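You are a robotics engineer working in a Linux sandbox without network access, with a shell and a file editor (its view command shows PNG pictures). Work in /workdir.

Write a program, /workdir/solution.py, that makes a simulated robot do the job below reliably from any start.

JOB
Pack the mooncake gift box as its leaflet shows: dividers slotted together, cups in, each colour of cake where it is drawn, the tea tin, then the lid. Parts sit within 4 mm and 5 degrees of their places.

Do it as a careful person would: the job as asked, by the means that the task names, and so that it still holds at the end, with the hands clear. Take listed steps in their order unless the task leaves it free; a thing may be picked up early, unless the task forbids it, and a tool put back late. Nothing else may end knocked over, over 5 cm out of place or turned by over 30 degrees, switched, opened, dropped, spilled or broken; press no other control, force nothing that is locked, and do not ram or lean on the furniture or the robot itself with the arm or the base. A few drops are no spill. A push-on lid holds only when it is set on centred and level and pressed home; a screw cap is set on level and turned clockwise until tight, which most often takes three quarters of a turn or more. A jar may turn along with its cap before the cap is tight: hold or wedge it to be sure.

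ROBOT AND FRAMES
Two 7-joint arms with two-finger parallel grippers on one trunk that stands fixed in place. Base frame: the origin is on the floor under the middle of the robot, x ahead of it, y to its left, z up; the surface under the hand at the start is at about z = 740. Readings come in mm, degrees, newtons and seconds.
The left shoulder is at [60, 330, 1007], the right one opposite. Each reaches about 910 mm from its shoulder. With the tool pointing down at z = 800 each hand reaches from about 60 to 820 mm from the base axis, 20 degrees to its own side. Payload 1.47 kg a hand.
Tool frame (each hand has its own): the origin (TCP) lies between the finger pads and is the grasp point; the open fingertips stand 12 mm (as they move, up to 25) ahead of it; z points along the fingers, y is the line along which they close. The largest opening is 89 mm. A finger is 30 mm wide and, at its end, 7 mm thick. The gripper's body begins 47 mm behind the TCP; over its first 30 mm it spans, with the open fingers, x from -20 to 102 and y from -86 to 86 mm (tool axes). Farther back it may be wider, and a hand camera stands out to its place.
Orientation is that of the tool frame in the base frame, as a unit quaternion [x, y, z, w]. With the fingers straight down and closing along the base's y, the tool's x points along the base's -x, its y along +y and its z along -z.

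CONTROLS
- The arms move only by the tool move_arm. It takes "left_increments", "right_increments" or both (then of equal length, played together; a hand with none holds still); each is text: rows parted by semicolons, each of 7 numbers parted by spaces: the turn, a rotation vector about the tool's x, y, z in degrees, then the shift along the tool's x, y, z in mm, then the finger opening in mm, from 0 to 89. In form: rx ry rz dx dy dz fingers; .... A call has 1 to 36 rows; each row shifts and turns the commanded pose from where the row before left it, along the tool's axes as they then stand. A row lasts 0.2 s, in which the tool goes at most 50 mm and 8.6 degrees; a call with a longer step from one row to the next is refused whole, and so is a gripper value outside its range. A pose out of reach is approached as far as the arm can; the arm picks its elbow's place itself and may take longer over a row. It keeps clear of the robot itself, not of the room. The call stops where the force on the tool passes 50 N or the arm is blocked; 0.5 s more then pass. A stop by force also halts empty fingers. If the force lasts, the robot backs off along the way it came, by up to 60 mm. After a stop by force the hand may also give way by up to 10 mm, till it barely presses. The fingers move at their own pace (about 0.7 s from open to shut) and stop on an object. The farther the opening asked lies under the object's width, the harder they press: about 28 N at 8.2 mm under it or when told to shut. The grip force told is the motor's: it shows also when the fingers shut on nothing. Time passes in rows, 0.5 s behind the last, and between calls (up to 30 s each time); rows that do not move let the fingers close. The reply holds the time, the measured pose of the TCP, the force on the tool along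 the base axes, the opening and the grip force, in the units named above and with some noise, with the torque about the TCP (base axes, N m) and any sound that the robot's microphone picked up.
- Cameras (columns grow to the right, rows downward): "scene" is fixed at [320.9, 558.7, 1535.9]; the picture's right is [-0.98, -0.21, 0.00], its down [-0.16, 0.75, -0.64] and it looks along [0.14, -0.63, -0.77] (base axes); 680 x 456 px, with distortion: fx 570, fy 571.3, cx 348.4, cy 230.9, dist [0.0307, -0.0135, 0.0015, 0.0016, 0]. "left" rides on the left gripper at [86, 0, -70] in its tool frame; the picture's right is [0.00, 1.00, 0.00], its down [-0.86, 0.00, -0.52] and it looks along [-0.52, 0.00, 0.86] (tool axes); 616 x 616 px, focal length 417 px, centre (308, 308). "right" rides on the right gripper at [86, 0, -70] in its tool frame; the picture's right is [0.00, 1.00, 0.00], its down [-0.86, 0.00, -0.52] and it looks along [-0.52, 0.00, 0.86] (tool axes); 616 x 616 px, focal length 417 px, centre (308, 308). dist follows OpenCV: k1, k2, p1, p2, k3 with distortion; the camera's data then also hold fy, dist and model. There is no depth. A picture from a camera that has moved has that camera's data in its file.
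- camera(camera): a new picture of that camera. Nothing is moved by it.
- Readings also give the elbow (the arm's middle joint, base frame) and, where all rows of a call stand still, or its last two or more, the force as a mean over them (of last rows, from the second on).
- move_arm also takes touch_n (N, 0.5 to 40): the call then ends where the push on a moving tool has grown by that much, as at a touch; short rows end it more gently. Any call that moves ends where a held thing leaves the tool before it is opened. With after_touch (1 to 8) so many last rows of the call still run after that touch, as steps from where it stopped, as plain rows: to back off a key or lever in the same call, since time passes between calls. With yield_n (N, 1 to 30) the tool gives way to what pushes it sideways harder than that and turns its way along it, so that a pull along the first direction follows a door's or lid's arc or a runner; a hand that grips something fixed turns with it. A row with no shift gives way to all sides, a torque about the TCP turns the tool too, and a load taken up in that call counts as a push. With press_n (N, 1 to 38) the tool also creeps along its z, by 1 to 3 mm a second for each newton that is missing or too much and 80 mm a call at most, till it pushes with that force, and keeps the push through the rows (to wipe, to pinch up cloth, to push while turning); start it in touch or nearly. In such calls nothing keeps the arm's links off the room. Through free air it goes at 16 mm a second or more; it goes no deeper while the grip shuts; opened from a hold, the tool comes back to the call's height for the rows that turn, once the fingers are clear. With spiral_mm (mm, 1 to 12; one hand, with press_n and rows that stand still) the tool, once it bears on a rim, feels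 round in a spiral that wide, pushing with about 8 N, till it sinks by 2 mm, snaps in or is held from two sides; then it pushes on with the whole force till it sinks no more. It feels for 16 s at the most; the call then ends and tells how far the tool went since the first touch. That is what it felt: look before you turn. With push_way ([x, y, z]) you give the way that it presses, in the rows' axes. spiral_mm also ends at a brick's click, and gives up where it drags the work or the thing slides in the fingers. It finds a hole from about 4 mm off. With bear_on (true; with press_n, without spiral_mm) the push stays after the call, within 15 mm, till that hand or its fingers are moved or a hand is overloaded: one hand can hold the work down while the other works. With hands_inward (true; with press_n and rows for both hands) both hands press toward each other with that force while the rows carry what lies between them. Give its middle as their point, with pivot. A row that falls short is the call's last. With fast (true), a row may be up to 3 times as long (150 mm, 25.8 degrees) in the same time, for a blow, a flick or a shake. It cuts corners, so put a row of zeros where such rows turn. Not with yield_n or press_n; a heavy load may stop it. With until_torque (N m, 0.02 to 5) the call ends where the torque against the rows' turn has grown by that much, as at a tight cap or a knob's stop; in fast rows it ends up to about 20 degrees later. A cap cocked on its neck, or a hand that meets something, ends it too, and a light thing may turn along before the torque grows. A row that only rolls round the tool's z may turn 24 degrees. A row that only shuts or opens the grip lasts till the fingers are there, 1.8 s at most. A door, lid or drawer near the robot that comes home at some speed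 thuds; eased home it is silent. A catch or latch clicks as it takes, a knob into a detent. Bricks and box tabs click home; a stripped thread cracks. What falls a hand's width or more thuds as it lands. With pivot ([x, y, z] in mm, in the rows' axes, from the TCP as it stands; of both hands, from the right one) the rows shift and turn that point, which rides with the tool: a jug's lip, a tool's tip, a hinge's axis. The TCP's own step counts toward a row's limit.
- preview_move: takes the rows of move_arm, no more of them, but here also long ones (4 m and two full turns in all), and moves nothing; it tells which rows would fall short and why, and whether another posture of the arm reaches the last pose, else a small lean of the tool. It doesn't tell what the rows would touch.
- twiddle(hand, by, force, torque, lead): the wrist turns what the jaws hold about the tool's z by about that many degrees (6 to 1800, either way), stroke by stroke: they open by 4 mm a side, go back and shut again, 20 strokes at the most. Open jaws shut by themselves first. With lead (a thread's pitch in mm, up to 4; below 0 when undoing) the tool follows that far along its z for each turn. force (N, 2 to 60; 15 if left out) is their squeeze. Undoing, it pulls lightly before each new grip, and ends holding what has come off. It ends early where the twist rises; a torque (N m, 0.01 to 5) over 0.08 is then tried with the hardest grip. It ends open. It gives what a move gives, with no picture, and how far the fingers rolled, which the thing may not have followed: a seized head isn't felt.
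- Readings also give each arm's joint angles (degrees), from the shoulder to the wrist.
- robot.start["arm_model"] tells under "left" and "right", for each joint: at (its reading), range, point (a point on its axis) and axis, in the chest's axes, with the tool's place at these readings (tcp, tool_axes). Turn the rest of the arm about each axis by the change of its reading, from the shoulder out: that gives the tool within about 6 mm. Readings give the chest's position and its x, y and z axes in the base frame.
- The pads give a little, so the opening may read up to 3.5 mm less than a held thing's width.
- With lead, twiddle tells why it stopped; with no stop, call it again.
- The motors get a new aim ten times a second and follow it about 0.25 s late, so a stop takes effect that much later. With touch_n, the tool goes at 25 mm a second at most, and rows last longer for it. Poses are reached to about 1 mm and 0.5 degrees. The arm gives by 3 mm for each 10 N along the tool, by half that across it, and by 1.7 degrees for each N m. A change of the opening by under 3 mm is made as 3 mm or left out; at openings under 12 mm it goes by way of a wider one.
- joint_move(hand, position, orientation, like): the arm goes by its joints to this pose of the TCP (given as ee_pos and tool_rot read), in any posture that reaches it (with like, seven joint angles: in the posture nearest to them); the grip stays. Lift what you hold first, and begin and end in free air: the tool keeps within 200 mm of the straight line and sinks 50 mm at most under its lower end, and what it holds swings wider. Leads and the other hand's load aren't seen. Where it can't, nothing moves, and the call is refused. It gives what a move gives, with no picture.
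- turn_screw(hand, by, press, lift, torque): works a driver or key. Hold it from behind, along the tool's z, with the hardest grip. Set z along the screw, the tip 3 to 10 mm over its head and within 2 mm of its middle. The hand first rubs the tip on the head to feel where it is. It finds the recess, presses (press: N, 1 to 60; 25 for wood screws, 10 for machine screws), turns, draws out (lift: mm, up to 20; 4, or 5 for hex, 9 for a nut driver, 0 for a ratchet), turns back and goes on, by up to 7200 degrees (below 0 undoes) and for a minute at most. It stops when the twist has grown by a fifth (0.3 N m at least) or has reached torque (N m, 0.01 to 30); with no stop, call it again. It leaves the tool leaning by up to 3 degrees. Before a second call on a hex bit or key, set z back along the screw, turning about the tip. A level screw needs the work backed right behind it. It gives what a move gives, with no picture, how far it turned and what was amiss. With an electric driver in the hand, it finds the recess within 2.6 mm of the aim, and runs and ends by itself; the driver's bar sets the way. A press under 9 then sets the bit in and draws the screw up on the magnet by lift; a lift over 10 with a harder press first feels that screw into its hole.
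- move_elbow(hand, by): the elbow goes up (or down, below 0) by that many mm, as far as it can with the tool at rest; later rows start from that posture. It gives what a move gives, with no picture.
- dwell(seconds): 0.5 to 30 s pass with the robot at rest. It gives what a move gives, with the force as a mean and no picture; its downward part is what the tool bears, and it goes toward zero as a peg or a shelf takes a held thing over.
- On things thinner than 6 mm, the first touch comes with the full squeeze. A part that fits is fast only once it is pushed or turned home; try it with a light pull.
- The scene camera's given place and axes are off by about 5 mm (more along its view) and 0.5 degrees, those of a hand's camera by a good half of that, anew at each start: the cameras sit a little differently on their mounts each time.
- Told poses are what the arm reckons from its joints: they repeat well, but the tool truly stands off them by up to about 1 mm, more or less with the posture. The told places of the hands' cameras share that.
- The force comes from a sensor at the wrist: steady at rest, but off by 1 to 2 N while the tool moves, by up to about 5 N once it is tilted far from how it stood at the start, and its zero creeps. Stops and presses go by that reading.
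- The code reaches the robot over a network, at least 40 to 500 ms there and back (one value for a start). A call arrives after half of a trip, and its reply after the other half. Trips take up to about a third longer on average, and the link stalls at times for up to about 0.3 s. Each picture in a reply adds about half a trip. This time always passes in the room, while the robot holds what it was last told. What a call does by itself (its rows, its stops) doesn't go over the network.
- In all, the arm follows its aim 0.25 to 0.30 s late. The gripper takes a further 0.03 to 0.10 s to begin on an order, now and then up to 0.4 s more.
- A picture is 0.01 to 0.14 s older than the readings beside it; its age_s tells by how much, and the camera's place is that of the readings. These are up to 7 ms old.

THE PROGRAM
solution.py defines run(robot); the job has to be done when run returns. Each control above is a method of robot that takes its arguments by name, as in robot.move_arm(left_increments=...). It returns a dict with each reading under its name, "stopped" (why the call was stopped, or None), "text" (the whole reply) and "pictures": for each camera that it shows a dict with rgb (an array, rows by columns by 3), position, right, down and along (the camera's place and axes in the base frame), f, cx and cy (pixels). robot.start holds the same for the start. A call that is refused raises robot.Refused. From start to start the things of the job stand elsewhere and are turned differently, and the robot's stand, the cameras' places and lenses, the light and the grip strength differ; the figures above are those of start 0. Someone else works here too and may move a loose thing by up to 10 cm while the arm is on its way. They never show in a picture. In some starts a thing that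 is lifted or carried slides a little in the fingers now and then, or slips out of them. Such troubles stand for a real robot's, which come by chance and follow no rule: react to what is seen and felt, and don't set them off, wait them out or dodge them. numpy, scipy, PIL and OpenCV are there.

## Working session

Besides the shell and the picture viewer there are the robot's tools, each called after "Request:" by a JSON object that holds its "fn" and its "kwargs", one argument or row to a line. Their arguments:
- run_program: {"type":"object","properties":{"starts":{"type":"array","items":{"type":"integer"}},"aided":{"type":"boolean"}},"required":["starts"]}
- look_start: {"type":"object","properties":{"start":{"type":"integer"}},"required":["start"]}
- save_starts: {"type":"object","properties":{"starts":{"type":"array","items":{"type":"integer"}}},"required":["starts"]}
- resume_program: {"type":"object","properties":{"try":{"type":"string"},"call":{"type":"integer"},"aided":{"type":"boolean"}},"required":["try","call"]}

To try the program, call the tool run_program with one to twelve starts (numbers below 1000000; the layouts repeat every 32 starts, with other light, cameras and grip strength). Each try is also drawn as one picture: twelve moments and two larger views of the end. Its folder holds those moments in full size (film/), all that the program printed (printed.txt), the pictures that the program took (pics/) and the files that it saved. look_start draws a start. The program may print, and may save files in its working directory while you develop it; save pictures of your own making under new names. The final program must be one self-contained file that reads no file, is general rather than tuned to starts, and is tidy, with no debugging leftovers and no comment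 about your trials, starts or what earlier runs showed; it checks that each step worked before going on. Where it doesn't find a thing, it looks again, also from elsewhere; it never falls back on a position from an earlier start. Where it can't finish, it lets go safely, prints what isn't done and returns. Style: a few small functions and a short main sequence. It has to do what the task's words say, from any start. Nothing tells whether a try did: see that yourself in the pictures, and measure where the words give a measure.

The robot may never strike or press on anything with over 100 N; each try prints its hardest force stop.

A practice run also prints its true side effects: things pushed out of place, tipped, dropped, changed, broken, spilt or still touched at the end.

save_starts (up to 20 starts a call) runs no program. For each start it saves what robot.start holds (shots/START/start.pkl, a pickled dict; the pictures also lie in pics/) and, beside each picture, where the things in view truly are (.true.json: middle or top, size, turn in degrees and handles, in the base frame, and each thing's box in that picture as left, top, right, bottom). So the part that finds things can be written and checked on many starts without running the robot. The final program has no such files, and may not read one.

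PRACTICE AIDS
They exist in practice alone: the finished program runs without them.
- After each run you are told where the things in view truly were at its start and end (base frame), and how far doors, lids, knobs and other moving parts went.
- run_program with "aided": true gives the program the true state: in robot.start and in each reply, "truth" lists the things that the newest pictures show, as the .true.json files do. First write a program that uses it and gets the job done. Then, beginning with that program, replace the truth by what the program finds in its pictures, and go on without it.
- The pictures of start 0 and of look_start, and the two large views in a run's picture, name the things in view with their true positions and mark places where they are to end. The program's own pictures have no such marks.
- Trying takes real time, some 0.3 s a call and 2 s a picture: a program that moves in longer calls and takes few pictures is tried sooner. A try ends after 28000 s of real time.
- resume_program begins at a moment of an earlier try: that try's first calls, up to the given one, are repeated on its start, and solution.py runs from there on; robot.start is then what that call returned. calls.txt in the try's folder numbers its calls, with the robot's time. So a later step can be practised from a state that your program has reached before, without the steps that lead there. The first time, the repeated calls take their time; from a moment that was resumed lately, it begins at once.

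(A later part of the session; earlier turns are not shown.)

```bash
cd /workdir && sed -n '40,45p;57,59p' runs/032_start1004/log.txt | cut -c1-260; echo; sed -n '23,27p;35,38p' runs/032_start1006/log.txt | cut -c1-260; cat > solution.py <<'E'
def run(robot):
    print(robot.start['text'][:900])
    r = robot.camera(camera='left')
    print([(t['name'], t.get('centre'), t.get('tilt'), t.get('yaw')) for t in r['truth']])
E
```

```text
[95 p34 210s] PACKED short divider
[99 p36 216s]   track short divider True 0.98/0.99/0.92 [489.7 192.4 770. ] tilt 0 ERR [-0.3  0.4  0. ] truetilt 0 dyaw -0.1
[99 p36 216s] PLAN short divider left lean 0 [-20.7 113.6 386.4] [-37.6  40.5 500.3] to [540.1 -19.5 774. ]
[102 p36 225s]   grip 0 (1.8s): 2.8 24.7 [490.6 167.2 796. ] [-0.2, -0.4, -0.1] [-31.2, 23.6, 52.1, 129.0, -29.5, 39.9, -45.3]
[105 p37 231s]   held short divider 0.85 moved [ 0.2  0.2 -0. ] [ 0.  -0.  -0.2] [541.2 -19.4 850.4] tilt 0 ERR [ 0.2 -0.4 -1.6] truetilt 0 dyaw -0.1 | guess [541.  -19.6 850.4] tilt 0 ERR [-0.  -0.6 -1.6] truetilt 0 dyaw 0.1
[105 p37 231s]   hoverbox 0.53/0.23 [542.  -55.4 776. ] tilt 0 ERR [-0.   0.6  0. ] truetilt 0 dyaw -0.0
[163 p37 312s] TROUBLE the short divider does not go down
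[166 p37 324s]   grip 15 (1.6s): 14.8 0.1 [491.3 168.1 797.6] [-0.3, -0.3, -0.1] [-27.5, 21.4, 48.1, 129.4, -25.9, 38.8, -48.0]
[178 p41 345s]   track lid True 0.87/0.44/0.76 [660.8 185.3 761.5] tilt 0 ERR [-0.2  0.3  0. ] truetilt 0 dyaw -0.1

[41 p20 97s]   track long divider True 0.98/0.99/0.93 [569.5 249.5 770. ] tilt 0 ERR [-0.5 -0.5  0. ] truetilt 0 dyaw -0.1
[41 p20 97s] PLAN long divider left lean 0 [-11.2  95.1 442.8] [-36.2 120.2 514.2] to [536.7   1.8 774. ]
[47 p20 107s]   grip 0 (1.4s): 2.8 25.0 [568.1 229.7 796.9] [0.2, -0.1, 0.2] [-40.0, 38.2, 56.0, 114.6, -41.9, 50.1, -56.9]
[50 p21 112s]   held long divider 0.80 moved [-0.1 -0.1  0. ] [-0.   0.   0.2] [536.4   1.8 851.1] tilt 0 ERR [-0.6 -1.2  5.1] truetilt 4 dyaw 0.1 | guess [536.3   1.9 851.1] tilt 0 ERR [-0.7 -1.1  5.1] truetilt 4 dyaw -0.1
[50 p21 112s]   hoverbox 0.97/0.92 [536.3   1.8 776. ] tilt 0 ERR [ 0.3 -0.2  0. ] truetilt 0 dyaw -0.0
[74 p28 153s] PLAN short divider left lean 0 [-12.2  96.1 398.5] [-38.9  33.  501.7] to [533.2 -34.2 774. ]
[80 p28 163s]   grip 0 (1.7s): 2.8 25.3 [522.5 230.2 797.8] [0.1, -0.2, -0.4] [-40.9, 27.4, 54.3, 125.7, -33.9, 42.9, -59.2]
[83 p29 169s]   held short divider 0.87 moved [-1.4  0.1 -0. ] [ 0.   0.  -0.1] [531.8 -34.8 851. ] tilt 0 ERR [-1.2 -0.8  4. ] truetilt 4 dyaw 0.2 | guess [533.3 -35.  851. ] tilt 0 ERR [ 0.3 -1.   4. ] truetilt 4 dyaw 0.3
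[83 p29 169s]   hoverbox 0.77/0.50 [537.    2.6 776. ] tilt 0 ERR [-0.  -0.4  0. ] truetilt 0 dyaw 0.0
```

Request:
{"fn": "resume_program", "kwargs": {
  "try": "031_start1004",
  "call": 181,
  "aided": true
}}

```text
start 1004: the program ran to its end; ended at 378 s after 1 calls; force stops 1, the hardest at 50 N; side effects: gift cup1 is still touched; picture: runs/033_start1004/film.png
truly, at the start (base frame, mm): long divider middle [535.0, 194.0, 770.0], turned -87.0 degrees; short divider middle [445.0, 190.0, 770.0], turned -87.0 degrees; short divider middle [490.0, 192.0, 770.0], turned -87.0 degrees; cake cup middle [681.0, 18.0, 761.0], turned 57.0 degrees; mooncake middle [616.0, -407.0, 767.0], turned 129.0 degrees; cake cup middle [694.0, -93.0, 761.0], turned -87.0 degrees; mooncake middle [508.0, -217.0, 767.0], turned 11.0 degrees; cake cup middle [699.0, -183.0, 761.0], turned -87.0 degrees; mooncake middle [579.0, -299.0, 767.0], turned -47.0 degrees; cake cup middle [671.0, -266.0, 761.0], turned -2.0 degrees; mooncake middle [454.0, -418.0, 767.0], turned 65.0 degrees; cake cup middle [778.0, -361.0, 761.0], turned 55.0 degrees; mooncake middle [575.0, -219.0, 767.0], turned -7.0 degrees; tea tin middle [494.0, -303.0, 772.0], turned -87.0 degrees; mooncake box lid middle [661.0, 185.0, 774.0], turned -87.0 degrees; mooncake box middle [542.0, -56.0, 776.0], turned -87.0 degrees
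truly, at the end (base frame, mm): long divider middle [542.0, -56.0, 774.0], turned -87.0 degrees; short divider middle [540.0, -20.0, 774.0], turned -177.0 degrees; short divider middle [544.0, -92.0, 774.0], turned -177.0 degrees; cake cup middle [681.0, 18.0, 761.0], turned 56.0 degrees; mooncake middle [616.0, -407.0, 767.0], turned 129.0 degrees; cake cup middle [694.0, -93.0, 761.0], turned -87.0 degrees; mooncake middle [508.0, -217.0, 767.0], turned 11.0 degrees; cake cup middle [699.0, -183.0, 761.0], turned -87.0 degrees; mooncake middle [579.0, -299.0, 767.0], turned -47.0 degrees; cake cup middle [671.0, -266.0, 761.0], turned -2.0 degrees; mooncake middle [454.0, -418.0, 767.0], turned 65.0 degrees; cake cup middle [582.0, -127.0, 765.0], turned 92.0 degrees; mooncake middle [575.0, -219.0, 767.0], turned -7.0 degrees; tea tin middle [494.0, -303.0, 772.0], turned -87.0 degrees; mooncake box lid middle [661.0, 185.0, 774.0], turned -87.0 degrees; mooncake board middle [597.0, -53.0, 751.0], turned -87.0 degrees
t: 377.3
left_ee_pos: [681.3, 18.6, 782.0]
left_tool_rot: [0.959, -0.283, -0.001, -0.001]
left_contact_force: [0.0, 0.0, -0.2]
left_mean force: [-0.64, 0.15, 2.19]
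left_torque: [0.0, -0.01, 0.02]
left_finger_gap: 40.8
left_grasp_force: 0.1
left_joint angles: [9.1, 64.6, 35.6, 55.7, -34.4, 68.9, 7.4]
left_elbow: [333.9, 255.0, 1094.0]
right_ee_pos: [399.9, -400.1, 1079.8]
right_tool_rot: [0.707, -0.707, 0.0, 0.0]
right_contact_force: [0.4, 0.1, 0.1]
right_mean force: [0.33, -0.05, 0.11]
right_torque: [-0.02, 0.06, -0.02]
right_finger_gap: 88.4
right_grasp_force: 0.1
right_joint angles: [-10.5, -25.5, -0.8, 122.9, -0.4, 82.6, 78.7]
right_elbow: [-17.1, -316.1, 1294.2]
left joints allow a turn about the tool's z of: [190.0, -180.0]
chest position: [-0.0, 0.0, 1007.1]
chest axes: [[1.0, 0.0, 0.0], [0.0, 1.0, 0.0], [0.0, 0.0, 1.0]]
stops so far: 1, the hardest at 50 N
stopped in row 1 (left h
[('long divider', [542.0, -56.0, 774.0], 0, -87.0), ('short divider', [540.0, -20.0, 774.0], 0, -177.0), ('short divider', [544.0, -92.0, 774.0], 0, -177.0), ('cake cup', [681.0, 18.0, 762.0], 0, 56.0), ('mooncake', [616.0, -407.0, 767.0], 0, 129.0), ('cake cup', [694.0, -93.0, 761.0], 0, -87.0), ('mooncake', [508.0, -217.0, 767.0], 0, 11.0), ('cake cup', [699.0, -183.0, 761.0], 0, -87.0), ('mooncake', [579.0, -299.0, 767.0], 0, -47.0), ('cake cup', [671.0, -266.0, 761.0], 0, -2.0), ('mooncake', [454.0, -418.0, 767.0], 0, 65.0), ('cake cup', [582.0, -127.0, 765.0], 0, 92.0), ('mooncake', [575.0, -219.0, 767.0], 0, -7.0), ('tea tin', [494.0, -303.0, 772.0], 0, -87.0), ('mooncake box lid', [661.0, 185.0, 774.0], 0, -87.0), ('mooncake board', [597.0, -53.0, 751.0], 0, -87.0)]
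```

```bash
cd /workdir && cp final_v1.py solution.py && cmp final.py final_v1.py && echo same && wc -l core.py core2.py core3.py tail.py && cat mk.sh && cat core.py
```

```text
same
  445 core.py
  204 core2.py
  177 core3.py
  104 tail.py
  930 total
cd /workdir; cat core.py core2.py core3.py > final.py; cat final.py tail.py > solution.py; python3 -m py_compile solution.py && wc -l final.py
"""Packs the mooncake gift box: dividers, cups, cakes, tea tin, lid.

Things are found by fitting their known shapes to the hand cameras' pictures. Each part is then moved
until a fresh look shows it in its place. Poses are 4x4 matrices; units are mm, degrees and newtons.
"""
import time
from collections import namedtuple
from contextlib import suppress
from itertools import cycle, islice, product

import cv2
import numpy as np
from numpy.linalg import inv, norm
from scipy import ndimage
from scipy.spatial.transform import Rotation


class Trouble(Exception):
    """A step did not work; look again before going on."""


# ---------------------------------------------------------------- geometry

def shift(x=0., y=0., z=0.):
    pose = np.eye(4)
    pose[:3, 3] = x, y, z
    return pose


def turn(x=0., y=0., z=0.):
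    pose = np.eye(4)
    pose[:3, :3] = cv2.Rodrigues(np.radians([float(x), y, z]))[0]
    return pose


def angles(pose):
    return np.degrees(cv2.Rodrigues(pose[:3, :3])[0][:, 0])


def tilt_and_yaw(pose):
    """Splits a pose's turn into a tilt about the base's x and y, and a yaw about its own z."""
    axis = np.array([-pose[1, 2], pose[0, 2]])
    tilt = axis * np.degrees(np.arccos(np.clip(pose[2, 2], -1, 1))) / max(norm(axis), 1e-9)
    upright = turn(*-tilt) @ pose
    return tilt, np.degrees(np.arctan2(upright[1, 0], upright[0, 0]))


def apply(pose, points):
    return points @ pose[:3, :3].T + pose[:3, 3]


def grid(*axes):
    return np.stack(np.meshgrid(*axes, indexing='ij'), -1).reshape(-1, len(axes))


DOWN = turn(y=180)

# ---------------------------------------------------------------- the kit

TABLE = 740.

Kind = namedtuple('Kind', [
    'size',
    'corner',    # radius of the footprint's corners
    'rings',     # of the outline: height from -1 to 1, inset
    'wall',      # thickness, if it is hollow
    'symmetry',  # the turn that leaves it the same
    'gaps',      # finger openings: to come in, to hold, to let go
    'holds',     # of the fingertips: along the part, depth under its top, spin
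    'play',      # how far it may shift and turn in the fingers, about its own axes
    'fall',      # height from which it is let go
], defaults=(0, ((-1, 0), (1, 0)), 0, 180, (), (), (5, .5, 4, 1, 5, 0), 0))
BOARD = Kind((340, 740, 12))
BOX = Kind((152, 222, 48), wall=3)
LID = Kind((161, 231, 19), symmetry=360, gaps=(50, 0, 40), holds=[(0, -9, spin) for spin in (0, 90, 180, 270)],
           play=(2, 2, 2, 2, 2, 3))
MOON = Kind((85.5, 85.5, 19), corner=42.75, rings=((1, 0),))  # the gold disc on the lid
LONG = Kind((214, 3, 36), gaps=(20, 0, 15), holds=((-20, 15, 0),), play=(4, .3, .5, .2, .5, .3))
SHORT = LONG._replace(size=(144, 3, 36), holds=((-25, 15, 0),))
DIVIDERS = LONG, SHORT
CUP = Kind((57, 57, 18), corner=9, rings=((-1, 2.2), (1, 1.2)), wall=2, symmetry=90,
           gaps=(18, 41, 22), holds=((0, 11, 0),), play=(5, 1, 3, 2, 4, 3))
CAKE = Kind((46, 46, 31), corner=23, rings=((-1, 1), (.62, .2), (1, 2.3)), symmetry=22.5,
            gaps=(62, 40, 51), holds=((0, 19, 0), (0, 13.5, 0)), fall=.5)
TIN = Kind((53.2, 53.2, 41), corner=26.6, rings=((-1, 1.3), (.5, 0), (1, 0)), symmetry=22.5,
           gaps=(70, 50, 59), holds=((0, 18, 0), (0, 7, 0)), fall=3.5)

# The leaflet's plan, about the box's middle: x away from the emblem, y to the left.
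CELLS = {'yellow': (37.25, -73), 'pink': (37.25, 0), 'green': (37.25, 73),
         'white': (-37.25, -73), 'purple': (-37.25, 73)}
TIN_CELL = (-37.25, 0)

# hue range, saturation range, value range, share of brightness to ignore at edges
COLOURS = {'wood': (13, 36, .18, .75, 45, 999, .5), 'red': (-12, 12, .48, 1, 40, 999, 1),
           'pale red': (-8, 8, .3, 1, 110, 999, 1), 'yellow': (35, 64, .21, 1, 80, 999, .5),
           'gold': (37, 62, .33, 1, 70, 999, .5), 'teal': (62, 185, .2, 1, 22, 999, .5),
           'green': (75, 130, .2, 1, 50, 999, .5), 'pink': (-45, -8, .15, .62, 70, 999, .5),
           'purple': (240, 305, .2, 1, 45, 999, .5), 'white': (0, 360, 0, .2, 100, 999, 0),
           'black': (0, 360, 0, 1, 0, 84, 0), 'sheen': (25, 62, .12, 1, 215, 999, .5)}


class Thing:
    """A rounded block about its middle; goal is its place in the packed box."""

    def __init__(self, name, kind, *colours, goal=None, marks=()):
        self.name, self.kind, self.colours, self.goal, self.shapes = name, kind, colours, goal, (self, *marks)
        self.pose, self.seen, self.packed = None, False, False
        self.half, self.small = np.array(kind.size) / 2, max(kind.size) < 100
        arcs = np.radians(np.linspace(0, 90, 7) + 90 * np.arange(4)[:, None])
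        spokes = np.dstack([np.cos(arcs), np.sin(arcs)])
        hubs = np.array([[[1, 1]], [[-1, 1]], [[-1, -1]], [[1, -1]]]) * (self.half[:2] - kind.corner)
        self.points = np.unique([(*p, z * self.half[2]) for z, inset in kind.rings
                                 for p in (hubs + (kind.corner - inset) * spokes).reshape(-1, 2)], axis=0)

    def beside(self, points):
        """Distance outside the footprint, for points in the thing's own frame."""
        q = np.abs(points[..., :2]) - self.half[:2] + self.kind.corner
        return norm(np.maximum(q, 0), axis=-1) + np.minimum(q.max(-1), 0) - self.kind.corner

    def distance(self, points, pose=None):
        """Distance of points in the base frame from the thing; below zero inside it."""
        points = apply(inv(self.pose if pose is None else pose), points)
        side, z = self.beside(points), points[..., 2]
        over = np.abs(z) - self.half[2]
        solid = np.hypot(np.maximum(side, 0), np.maximum(over, 0)) + np.minimum(np.maximum(side, over), 0)
        if not self.kind.wall:
            return solid
        return np.maximum(solid, np.minimum(-side, z + self.half[2]) - self.kind.wall)

    def covers(self, points, margin=0.):
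        return self.pose is not None and self.beside(apply(inv(self.pose), points)) < margin


def parts_in_order():
    parts = [Thing('long divider', LONG, 'yellow', 'sheen', goal=shift(z=-2) @ turn(z=90))]
    parts += [Thing('short divider', SHORT, 'yellow', 'sheen', goal=shift(0, y, -2)) for y in (-36.5, 36.5)]
    parts += [Thing(f'cup for the {c} cake', CUP, 'black', goal=shift(*xy, -11)) for c, xy in CELLS.items()]
    parts += [Thing(f'{c} cake', CAKE, c, goal=shift(*xy, -1)) for c, xy in CELLS.items()]
    moon = Thing('moon', MOON, 'yellow', 'sheen')
    return parts + [Thing('tea tin', TIN, 'gold', 'teal', 'sheen', goal=shift(*TIN_CELL, .5)),
                    Thing('lid', LID, 'red', 'pale red', goal=shift(z=17.5), marks=[moon])]


# ---------------------------------------------------------------- the hands

def tip(gap):
    """How far the fingertips stand ahead of the TCP."""
    return np.interp(gap, [0, 15, 30, 46, 57, 70, 89], [24, 24.8, 24.4, 22.6, 20.7, 17.7, 12])


def finger_blocks(gap):
    """Both fingers as blocks (x, y and z ranges in the tool frame): pad, its back, linkage."""
    pad, end = gap / 2, tip(gap)
    return [block for s in (-1, 1) for block in (((-15, 15), (s * pad, s * (pad + 7)), (end - 42, end)),
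                                                 ((-9, 9), (s * pad, s * (pad + 12.5)), (end - 45, end - 9)),
                                                 ((-15, 15), (s * pad, s * 86), (-50, end - 40)))]


def hand_points(gap):
    """Points all over the fingers, the gripper's body, its camera and the wrist."""
    body = [((-25, 25), (-90, 90), (-77, -37)), ((-25, 108), (-38, 38), (-105, -40)),
            ((-65, 50), (-50, 50), (-230, -75))]
    return np.vstack([grid(*(np.linspace(a, b, int(abs(b - a) / spacing) + 2) for a, b in block))
                      for block, spacing in zip(finger_blocks(gap) + body, (5, 7, 18) * 2 + (25, 25, 40))])


class Arm:
    def __init__(self, robot, side):
        self.robot, self.side = robot, side
        self.sign = 1 if side == 'left' else -1
        self.shoulder = np.add(robot.start['chest position'], robot.start['arm_model'][side]['point'][0])
        self.rest = shift(400, 400 * self.sign, 1080) @ turn(z=-90 * self.sign) @ DOWN
        self.gap, self.parked = 89, False
        self.mount, self.doubt = np.eye(4), 6.  # the camera's correction, and how far off it may still see
        self.greys = []  # pixels for its white balance
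        self.read(robot.start)
        self.aim = self.pose

    def call(self, control, **arguments):
        try:
            self.read(control(**arguments))
        except self.robot.Refused as refusal:
            raise Trouble(refusal)
        if self.reply['stopped']:
            self.aim = self.pose

    def read(self, reply):
        self.reply = reply
        self.pose = shift(*reply[self.side + '_ee_pos'])
        self.pose[:3, :3] = Rotation.from_quat(reply[self.side + '_tool_rot']).as_matrix()

    def posture(self, pose):
        """The wrist's bearing from the shoulder, its roll from there, and how far the arm is stretched."""
        up = -pose[:3, 2]
        wrist = pose[:3, 3] + 247 * up - self.shoulder
        bearing = np.degrees(np.arctan2(wrist[1], wrist[0]))
        roll = (tilt_and_yaw(pose @ DOWN)[1] - bearing) % 360
        return bearing, roll, np.hypot(norm(np.cross(wrist, up)) - 76, wrist @ up)

    def reaches(self, pose):
        _, roll, stretch = self.posture(pose)
        return 20 < roll < 340 and 200 < stretch < 632 and -pose[2, 2] > .7

    def coordinates(self, pose):
        """Position, tilt, and the yaw counted so that no way leads through the wrist's stop."""
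        return np.r_[pose[:3, 3], tilt_and_yaw(pose @ DOWN)[0], sum(self.posture(pose)[:2])]

    def effort(self, start, end):
        way = self.coordinates(end) - self.coordinates(start)
        return norm(way[:3]) / 300 + norm(way[3:]) / 60

    def rows(self, poses, step):
        rows, last = [], self.aim
        for pose in poses:
            a, b = self.coordinates(last), self.coordinates(pose)
            count = int(max(norm((b - a)[:3]) / step, norm((b - a)[3:]) / 7)) + 1
            for q in np.linspace(a, b, count + 1)[1:]:
                pose = shift(*q[:3]) @ turn(*q[3:5]) @ turn(z=q[5]) @ DOWN
                change, last = inv(last) @ pose, pose
                rows.append(' '.join(f'{v:.3f}' for v in (*angles(change), *change[:3, 3], self.gap)))
        return rows

    def move(self, *poses, gap=None, step=40, **options):
        """Goes through the poses. False if a touch ended it; Trouble if anything else did."""
        self.gap, self.parked = self.gap if gap is None else gap, False
        rows = self.rows(poses, step)
        for i in range(0, len(rows), 36):
            self.call(self.robot.move_arm, **{self.side + '_increments': ';'.join(rows[i:i + 36])}, **options)
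            if self.reply['stopped']:
                break
        if not self.reply['stopped'] and norm((self.pose - poses[-1])[:3, 3]) > 3:
            self.grip(self.gap)
        miss, stop = inv(poses[-1]) @ self.pose, self.reply['stopped']
        if not stop and norm(miss[:3, 3]) < 5:
            self.aim = poses[-1] @ shift(*.3 * miss[:3, 3]) @ turn(*.3 * angles(miss))
            return True
        self.aim = self.pose
        if stop and 'as was asked' in stop:
            return False
        raise Trouble(stop or f'the {self.side} arm fell short')

    def travel(self, pose, **options):
        """Goes to a pose by a way that leads over the things on the table."""
        self.move(*(shift(z=max(0, TABLE + 135 - p[2, 3])) @ p for p in (self.aim, pose)), pose, **options)

    def settle(self, pose):
        """Corrects how far the hand was left beside a pose; its height stays."""
        for _ in range(3):
            if norm((self.pose - pose)[:2, 3]) > .35:
                self.aim, pose = (shift(z=self.aim[2, 3] - p[2, 3]) @ p for p in (self.pose, pose))
                self.move(pose)

    def grip(self, gap):
        """Stands still for a moment, with the fingers at this opening."""
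        self.gap = gap
        self.call(self.robot.move_arm, **{self.side + '_increments': ';'.join([f'0 0 0 0 0 0 {gap}'] * 3)})

    def park(self):
        if not self.parked:
            if self.pose[2, 3] < TABLE + 180:
                self.move(shift(z=TABLE + 190 - self.aim[2, 3]) @ self.aim)
            self.call(self.robot.joint_move, hand=self.side, position=self.rest[:3, 3].tolist(),
                      orientation=Rotation.from_matrix(self.rest[:3, :3]).as_quat().tolist(),
                      like=[0, -10, 0, 110, 0, 80, 90])
            self.aim, self.parked = self.pose, True

    def look(self):
        time.sleep(.2)  # a picture is a little older than its readings, so the arm has to be at rest
        return View(self.robot.camera(camera=self.side)['pictures'][self.side], self)


# ---------------------------------------------------------------- seeing

class View:
    """A picture from a hand camera, with the fingers masked out."""

    def __init__(self, picture, arm):
        self.arm, self.f, self.centre = arm, picture['f'], np.array([picture['cx'], picture['cy']]) - .5
        self.told = shift(*picture['position'])
        self.told[:3, :3] = np.transpose([picture['right'], picture['down'], picture['along']])
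        rgb = cv2.GaussianBlur(np.float32(picture['rgb']), (0, 0), .7)
        if len(arm.greys) < 2:
            pixels = rgb[:365:4, ::4].reshape(-1, 3)
            pixels = pixels[(pixels.max(1) < 240) & (pixels.min(1) > np.maximum(70, .7 * pixels.max(1)))]
            arm.greys.append(pixels / pixels.mean(1, keepdims=True))
        balance = np.median(np.vstack([np.float32([1, 1, 1])] + arm.greys), 0)
        self.tone, self.masks = np.sqrt(rgb + 4), {}
        self.hsv = cv2.cvtColor(np.minimum(rgb / balance, 255 / balance.max()), cv2.COLOR_RGB2HSV)
        self.free = np.ones(rgb.shape[:2], np.float32)
        for block in finger_blocks(arm.reply[arm.side + '_finger_gap']):
            cv2.fillConvexPoly(self.free, cv2.convexHull(np.int32(self.project(apply(arm.pose, grid(*block))))), 0)
        self.free = cv2.erode(self.free, np.ones((15, 15)))
        self.free[-20:] = 0

    def eye(self):
        return (self.told @ self.arm.mount)[:3, 3]

    def project(self, points, change=np.eye(4)):
        q = apply(inv(self.told @ self.arm.mount @ change), points)
        return self.centre + self.f * q[..., :2] / np.maximum(q[..., 2:], 1)

    def mask(self, colours, light=1.):
        """How well each pixel has one of the colours, if it gets this share of the light."""
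        if (colours, light) not in self.masks:
            h, s, v = cv2.split(self.hsv / np.float32([1, 1, light]))
            self.masks[colours, light] = np.max(
                [(((h - h0) % 360 <= h1 - h0) & (s >= s0) & (s <= s1) & (v >= v0)) * np.clip((v1 - v) / 50, 0, 1)
                 for h0, h1, s0, s1, v0, v1, _ in map(COLOURS.get, colours)], axis=0)
        return self.masks[colours, light]


def sample(image, pixels):
    return cv2.remap(image, np.float32(pixels), None, cv2.INTER_LINEAR)


def outline(thing, pose, view, change):
    """Points of the thing along its outline in a picture, with outward normals and weights."""
    pixels = view.project(apply(pose, thing.points), change)
    a = cv2.convexHull(np.float32(pixels), returnPoints=False)[:, 0]
    b = np.roll(a, -1)
    length = norm(pixels[b] - pixels[a], axis=1) + 1e-6
    count = np.ceil(np.minimum(length, 900) ** .6 / 2).astype(int)
    side = np.repeat(np.arange(len(a)), count)
    share = np.concatenate([(np.arange(n) + .5) / n for n in count])[:, None]
    points = thing.points[a[side]] * (1 - share) + thing.points[b[side]] * share
    normals = (pixels[b] - pixels[a])[:, ::-1] * [1, -1] / length[:, None]
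    return points, normals[side], np.minimum(length / count / 6, 1)[side]


def hidden(points, eye, screens):
    """Which of the points lie behind one of the screening things."""
    towards = (eye - points) / norm(eye - points, axis=1, keepdims=True)
    rays = points + np.arange(3, 110, 3.)[:, None, None] * towards
    return np.any([thing.distance(rays).min(0) < .5 for thing in screens] + [np.zeros(len(points))], axis=0)


Edges = namedtuple('Edges', 'points normals pixels trust weight sides')


def edges(thing, pose, view, change, reach, screens):
    """Looks across the outline, up to reach pixels, for where the thing's colour ends."""
    points, normals, weight = outline(thing, pose, view, change)
    pixels = view.project(apply(pose, points), change)
    weight *= (sample(view.free, pixels[None])[0] > .99) & ~hidden(apply(pose, points), view.eye(), screens)
    sides = np.argmax(abs(points[:, :2]) / thing.half[:2], axis=1) | 2 * (thing.kind is MOON)
    if thing.kind in DIVIDERS:  # its two ends count apart, for they tell its length
        sides = np.round(.75 * points[:, 0] / thing.half[0])
    if thing.kind is BOX:  # a glossy wall that is seen at a flat angle mirrors the board
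        eye = abs(apply(inv(pose), view.eye()))
        weight *= (points[:, 2] > thing.half[2] - 1) | (eye - thing.half > .3 * eye[2])[sides]
    in_shade = thing.small and any(t.kind is BOX and t.covers(pose[:3, 3]) for t in screens)
    if in_shade:  # too little light reaches its foot
        weight *= points[:, 2] > -2
    t = np.arange(-int(reach) - 5, int(reach) + 6.)
    lines = pixels[:, None] + t[:, None] * normals[:, None]
    contrast = np.eye(3) - COLOURS[thing.colours[0]][-1] / 3
    slope = norm(np.gradient(sample(view.tone, lines), axis=1) @ contrast, axis=2)
    colour = sample(view.mask(thing.colours, .46 if in_shade and thing.kind is CUP else 1.), lines)
    beyond = -.7 if 'white' in thing.colours else -1  # the steel table looks white as well
    ending = ndimage.correlate1d(colour, np.r_[1, 1, 1, .5, 0, beyond * np.r_[.5, 1, 1, 1]] / 3.5, axis=1)
    peak = (slope == ndimage.maximum_filter1d(slope, 3, axis=1)) & (abs(t) < t[-3]) & (sample(view.free, lines) > .99)
    worth = peak * np.sqrt(slope) * (np.maximum(ending, 0) + .2) * np.exp(-.5 * (t / (reach + 1)) ** 2)
    i, k = np.arange(len(points)), worth.argmax(1).clip(1, len(t) - 2)
    a, b, c = slope[i, k - 1], slope[i, k], slope[i, k + 1]
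    offset = t[k] + np.clip((a - c) / np.minimum(2 * (a + c - 2 * b), -1e-6), -.5, .5)
    trust = peak[i, k] * np.minimum(b / .4, 1) * np.clip(1.5 * ending[i, k] + .3, 0, 1)
    return Edges(points, normals, pixels + offset[:, None] * normals, trust * weight, weight, sides)


Fit = namedtuple('Fit', 'score newest weakest pose mount')


def fit(thing, guess, views, spread, screens=()):
    """Moves the thing from a guess until its outline meets the pictures' edges.

    spread says how far each unknown may go: the thing's shift and turn in its own frame, and then, if
    given, those of the camera on its mount. The scores are the shares of the outline that were met: in
    all, in the newest picture, and on the worst pair of sides.
    """
    spread = np.r_[spread, np.zeros(12 - len(spread)), .5]
    loose, x = np.flatnonzero(spread), np.zeros(13)
    sights = list(product(views, thing.shapes))

    def poses(x):
        return guess @ shift(*x[:3]) @ turn(*x[3:6]), shift(*x[6:9]) @ turn(*x[9:12])

    def misses(x):
        pose, change = poses(x)
        return np.concatenate([((view.project(apply(pose, e.points), change) - e.pixels) * e.normals).sum(1)
                               for (view, _), e in zip(sights, found)]) + x[12]

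    for millimetres in (9, 9, 6, 4, 2.5, 1.5, 1, 1):
        pose, change = poses(x)
        reaches = np.array([max(2.5, max(millimetres, view.arm.doubt) * view.f / norm(view.eye() - guess[:3, 3]))
                            for view, _ in sights])
        found = [edges(shape, pose, view, change, reach, screens) for (view, shape), reach in zip(sights, reaches)]
        trust, counts = np.concatenate([e.trust for e in found]), [len(e.trust) for e in found]
        width, miss, step = np.repeat(reaches / 2, counts), misses(x), np.zeros(len(loose))
        slopes = np.array([misses(x + .01 * np.eye(13)[i]) - miss for i in loose]) / .01
        for _ in range(4):
            weight = trust / (2 * width * (1 + ((miss + step @ slopes) / width) ** 2)) ** 2
            step = -np.linalg.solve(slopes * weight @ slopes.T + np.diag(spread[loose] ** -2),
                                    slopes * weight @ miss + x[loose] / spread[loose] ** 2)
        x[loose] += step
    met, seen = trust * np.exp(-.35 * (misses(x) / width) ** 2), np.concatenate([e.weight for e in found])
    newest = np.repeat([view is views[-1] for view, _ in sights], counts)
    sides = np.concatenate([e.sides for e in found])
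    return Fit(met.sum() / max(seen.sum(), 11 * len(views)), met[newest].sum() / max(seen[newest].sum(), 8),
               min((met[sides == k].sum() + 1) / (seen[sides == k].sum() + 2) for k in set(sides)), *poses(x))


def flatten(views, image, ground):
    """The mean over the views of image(view, pixels), laid over a grid of points."""
    pixels = [view.project(ground) for view in views]
    seen = [sample(view.free, p) for view, p in zip(views, pixels)]
    return sum(image(view, p) * s for view, p, s in zip(views, pixels, seen)) / (sum(seen) + .3)


def bearings(image, faint):
    """The direction of an image's edges as a doubled angle, so that their sign doesn't matter."""
    slope = np.dot(np.dstack(np.gradient(image)), [1, 1j])
    return slope ** 2 / (abs(slope) ** 2 + faint ** 2)


def candidates(thing, views, height, allowed):
    """Level poses at which the pictures, laid flat, have the thing's colour and outline; best first."""
    xs, ys = np.arange(150, 1000, 4.), np.arange(-700, 700, 4.)
    ground = grid(xs, ys, [height]).reshape(len(xs), len(ys), 3)
    colour = flatten(views, lambda view, p: sample(view.mask(thing.colours), p), ground + [0, 0, thing.half[2] / 2])
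    lines = flatten(views, lambda view, p: bearings(sample(view.tone, p).mean(2), .2), ground + [0, 0, thing.half[2]])
    span = 4. * np.arange(-int(norm(thing.half) / 4) - 6, int(norm(thing.half) / 4) + 7)
    yaws = [0] if thing.kind.symmetry < 90 else np.arange(0, min(thing.kind.symmetry, 180), 270 / thing.half.max())
    likeness = []
    for yaw in yaws:
        beside = thing.beside(apply(turn(z=-yaw), grid(span, span, [0]))).reshape(len(span), -1)
        zones = (beside > -16) & (beside < max(2 - thing.half.min(), -2)), (beside > 8) & (beside < 20)
        inner, outer = (cv2.filter2D(colour, -1, zone / zone.sum()) for zone in zones)
        rim = bearings(beside, .2) * (abs(beside) < 4) / (abs(beside) < 4).sum()
        outlined = cv2.filter2D(lines.real, -1, rim.real) + cv2.filter2D(lines.imag, -1, rim.imag)
        likeness.append(inner - outer + 3 * inner * outlined)
    peaks = np.max(likeness, 0) * allowed(ground)
    while peaks.max() > .15:
        i, j = np.unravel_index(peaks.argmax(), peaks.shape)
        peaks[norm(ground - ground[i, j], axis=2) < 35] = 0
        yield shift(*ground[i, j]) @ turn(z=yaws[np.argmax([image[i, j] for image in likeness])])
```

```bash
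cd /workdir && cat core2.py
```

```text
def best(fits):
    return max(fits, key=lambda found: found.score)


def convincing(thing, found):
    return found.score > .38 and (found.weakest > .28 or thing.kind is BOARD)


class Bench:
    """What is known of the things on the table."""

    def __init__(self):
        self.board, self.box = Thing('board', BOARD, 'wood'), Thing('box', BOX, 'red', 'pale red')
        self.parts = parts_in_order()
        self.lid = self.parts[-1]

    def others(self, thing=None):
        things = [self.lid] if thing is self.box else [self.box] + self.parts
        return [t for t in things if t is not thing and t.pose is not None]

    def goal(self, part):
        return self.box.pose @ part.goal

    def in_place(self, part, tolerance=2.5):
        miss, symmetry = inv(self.goal(part)) @ part.pose, part.kind.symmetry
        tilt, yaw = tilt_and_yaw(miss)
        twist = min(yaw % symmetry, -yaw % symmetry) * (symmetry >= 90)
        lengthwise = .4 if part.kind in DIVIDERS else 1  # the walls hide a divider's ends, and hold them
        return part.seen and max(norm(miss[:3, 3] * [lengthwise, 1, .6]), twist - 1,
                                 norm(tilt) / (4 if part.small else 1)) < tolerance

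    def levelled(self, thing, pose):
        """The thing's pose if it stands level at this place."""
        point = pose[:3, 3]
        height = TABLE + thing.half[2] + BOARD.size[2] * (thing is not self.board and self.board.covers(point, 15))
        if thing.goal is not None and self.box.covers(point):
            height = self.goal(thing)[2, 3]
        return shift(*point[:2], height) @ turn(z=tilt_and_yaw(pose)[1])

    def is_borne(self, thing, pose):
        """Whether the thing would rest on something in this pose, and neither float nor sink in."""
        points = apply(pose, thing.points)
        ground = TABLE + BOARD.size[2] * self.board.covers(points, -12) + BOX.wall * self.box.covers(points)
        gaps = [t.distance(points) for t in [self.board] + self.others(thing) if t.seen]
        return -5 < np.min([points[:, 2] - ground] + gaps) < 8

    def best_fit(self, thing, guess, views):
        """Fits the thing as standing level and, for a part, as leaning or raised."""
        point, spin, upright = guess[:3, 3], 20 * (thing.kind.symmetry >= 90), self.levelled(thing, guess)
        screens = [t for t in self.others(thing) if t.kind in (BOX, *DIVIDERS) and t.distance(point) < 60]
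        slides = (0, -13, 13, -26, 26) if thing.kind in DIVIDERS and not self.box.covers(point) else (0,)
        leans = ((25, 0), (-25, 0), (0, 25), (0, -25)) if thing.small else ()

        def fits(starts, play=0):
            return [fit(thing, start, views, (10, 10, play, play, play, spin), screens) for start in starts]

        level = best(fits(upright @ shift(x) for x in slides))
        if thing.goal is None:
            return level
        loose = best(fits([guess] + [upright @ turn(*lean) for lean in leans], play=12))
        level = best([level] + fits([self.levelled(thing, loose.pose)]))
        overhangs = self.board.covers(level.pose[:3, 3], 22) and not self.board.covers(level.pose[:3, 3], 2)
        handicap = 1 if overhangs else 1.25  # things seldom lean, except over the board's edge
        if loose.score < handicap * level.score or thing.small and not self.is_borne(thing, loose.pose):
            return level
        differs = max(norm(tilt_and_yaw(loose.pose)[0]), abs(loose.pose - level.pose)[2, 3]) > 4.3
        return loose if differs else level._replace(score=loose.score / handicap)

    def put(self, thing, pose):
        thing.pose = pose @ turn(z=180) if thing.kind in (BOX, LID) and pose[0, 0] < 0 else pose
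        thing.seen = True
        for part in self.parts:
            if part.packed:
                part.pose = self.goal(part)

    def track(self, thing, views):
        """Measures a thing anew near where it is thought to be; True if it is there."""
        found, thing.seen = self.best_fit(thing, thing.pose, views), False
        if convincing(thing, found) and (found.newest > .22 or len(views) > 2):
            self.put(thing, found.pose)
        return thing.seen

    def search(self, thing, views):
        """Seeks a thing all over the board and around where it was last."""
        rivals = [t for t in self.others(thing) if t.seen
                  and (thing.kind in (t.kind, LONG, SHORT) or not (t is self.box or t.packed))]

        def allowed(points):
            taken = np.any([t.covers(points, 12) for t in rivals], axis=0)
            return thing is self.board or (self.board.covers(points, 30) | thing.covers(points, 120)) & ~taken

        height = TABLE + thing.half[2] + BOARD.size[2] * (thing is not self.board)
        guesses = islice(candidates(thing, views, height, allowed), 8 if thing is self.lid else 5)
        fits = [self.best_fit(thing, guess, views) for guess in guesses]
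        fits = [f for f in fits if convincing(thing, f) and allowed(f.pose[:3, 3])]
        if fits:
            self.put(thing, best(fits).pose)

    def update(self, things, views):
        """Confirms the things that are where they were, and seeks the others, the larger ones first."""
        lost = [thing for thing in things if thing.pose is None or not self.track(thing, views)]
        for thing in sorted(lost, key=lambda t: -t.half.max()):
            if thing.kind is not SHORT or self.parts[0].seen:  # else a piece of the long one could pass for it
                self.search(thing, views)

    def find(self, thing, views):
        self.update([thing], views)
        if not thing.seen:
            raise Trouble(f'the {thing.name} was not found')

    def box_is_open(self):
        return self.lid.pose is None or not self.box.covers(self.lid.pose[:3, 3], 40)

    def clearance(self, points, part=None, back=240):
        """How near a hand's points come to the things, the table, and the leaflet that leans behind the box."""
        x, y, z = apply(inv(self.box.pose), points).T
        room = min(points[:, 2].min() - TABLE, np.maximum(back + .7 * (z + 36) - x, -310 - y).min())
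        low = points[points[:, 2] < TABLE + 110]
        for thing in self.others(part):
            near = low[norm(low - thing.pose[:3, 3], axis=1) < norm(thing.half) + 10]
            room = min(room, thing.distance(near).min(initial=10))
        return room

    def free_spots(self, part):
        """Level poses on the board with room around them, those near the box first."""
        points = apply(self.board.pose, grid(np.arange(-135, 136, 27), np.arange(-330, 91, 28), [6 + part.half[2]]))
        points = points[~np.any([t.covers(points, 44) for t in self.others()], axis=0)]
        return [shift(*p) for p in sorted(points, key=lambda p: norm(p - self.box.pose[:3, 3]))]


# ---------------------------------------------------------------- planning

Plan = namedtuple('Plan', 'cost arm gap hold start end')


def way_up(pose, hold):
    """The tool's poses as it lifts a part: along the part's own axis, then straight up."""
    clear = pose @ shift(z=22) @ hold
    return clear, shift(z=55) @ clear


def holds(part, lean):
    """Poses of the tool in the part's frame; a leaning fingertip's corner stays above the part's base."""
    for (along, depth, spin), sign in product(part.kind.holds, {np.sign(lean), -np.sign(lean)}):
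        depth = min(depth, part.kind.size[2] - 6.5 - 15 * np.sin(np.radians(lean)))
        yield depth, (turn(z=spin) @ shift(along, 0, part.half[2] - depth) @ turn(y=sign * lean) @ DOWN
                      @ shift(z=-tip(part.kind.gaps[1])))


def stances(bench, arms, part, pose, hold, gap, margin):
    """The turns of a part's pose at which an arm can come down with this hold, and the room it has."""
    points, back = hand_points(gap), max(240, (inv(bench.box.pose) @ pose)[0, 3] + 30)
    for spin in np.arange(0, 360, part.kind.symmetry):
        turned = pose @ turn(z=spin)
        way = turned @ hold, turned @ shift(z=10) @ hold, *way_up(turned, hold)
        able = [arm for arm in arms if all(map(arm.reaches, way))]
        if able:
            room = bench.clearance(np.vstack([apply(stop, points) for stop in way]), part, back)
            if room > margin:
                yield from ((arm, turned, min(room - margin, 4)) for arm in able)


def plan_move(bench, arms, part, start, end):
    """The best way for one arm to take a part from start to end, leaning as little as it can; or None."""
    come_in, _, let_go = part.kind.gaps
    gap, margin = (min(come_in, let_go), -1) if bench.box.covers(start[:3, 3]) else (come_in, 2)
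    for lean in (0, 7, 15, 22, 30, 38, 45):
        plans = []
        for depth, hold in holds(part, lean):
            ends = list(stances(bench, arms, part, end @ shift(z=part.kind.fall), hold, let_go, .5))
            starts = stances(bench, arms, part, start, hold, gap, margin) if ends else ()
            for arm, a, room in starts:
                cost = arm.effort(arm.pose, a @ hold) + 2 * arm.parked - room - depth / 5
                plans += [Plan(cost + arm.effort(a @ hold, b @ hold) / 2 - 3 * room, arm, gap, hold, a, b)
                          for other, b, room in ends if other is arm]
        if plans:
            return min(plans, key=lambda plan: plan.cost)


def plan_step(bench, arms, part):
    """A move to the part's place or, if no one hold serves both ends, to a spot where it is taken anew."""
    goal = bench.goal(part)
    plan = plan_move(bench, arms, part, part.pose, goal)
    for spot in bench.free_spots(part) if part.small and not plan else ():
        plan = plan_move(bench, arms, part, spot, goal) and plan_move(bench, arms, part, part.pose, spot)
        if plan:
            break
    if not plan:
        raise Trouble(f'no hand can get at the {part.name}')
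    return plan


def viewpoint(bench, arm, thing, near, low=False):
    """A pose, turned much like the one named near, from which the arm's camera looks down on the thing."""
    offset = shift(-25, 0, -110) if low else shift(-55, -45, -125) if thing.small else shift(25, -45, -210)
    over = shift(*thing.pose[:3, 3]) @ turn(z=tilt_and_yaw(near @ DOWN)[1])
    turns = product(range(-180, 180, 20), (0, 15, -15, 30, -30))
    for away, lean in sorted(turns, key=lambda c: abs(c[0]) + 3 * abs(c[1])):
        pose = over @ turn(z=away) @ turn(y=lean) @ DOWN @ offset
        if arm.reaches(pose) and bench.clearance(apply(pose, hand_points(89))) > 9:
            return pose
    raise Trouble(f'the {thing.name} is out of reach')
```

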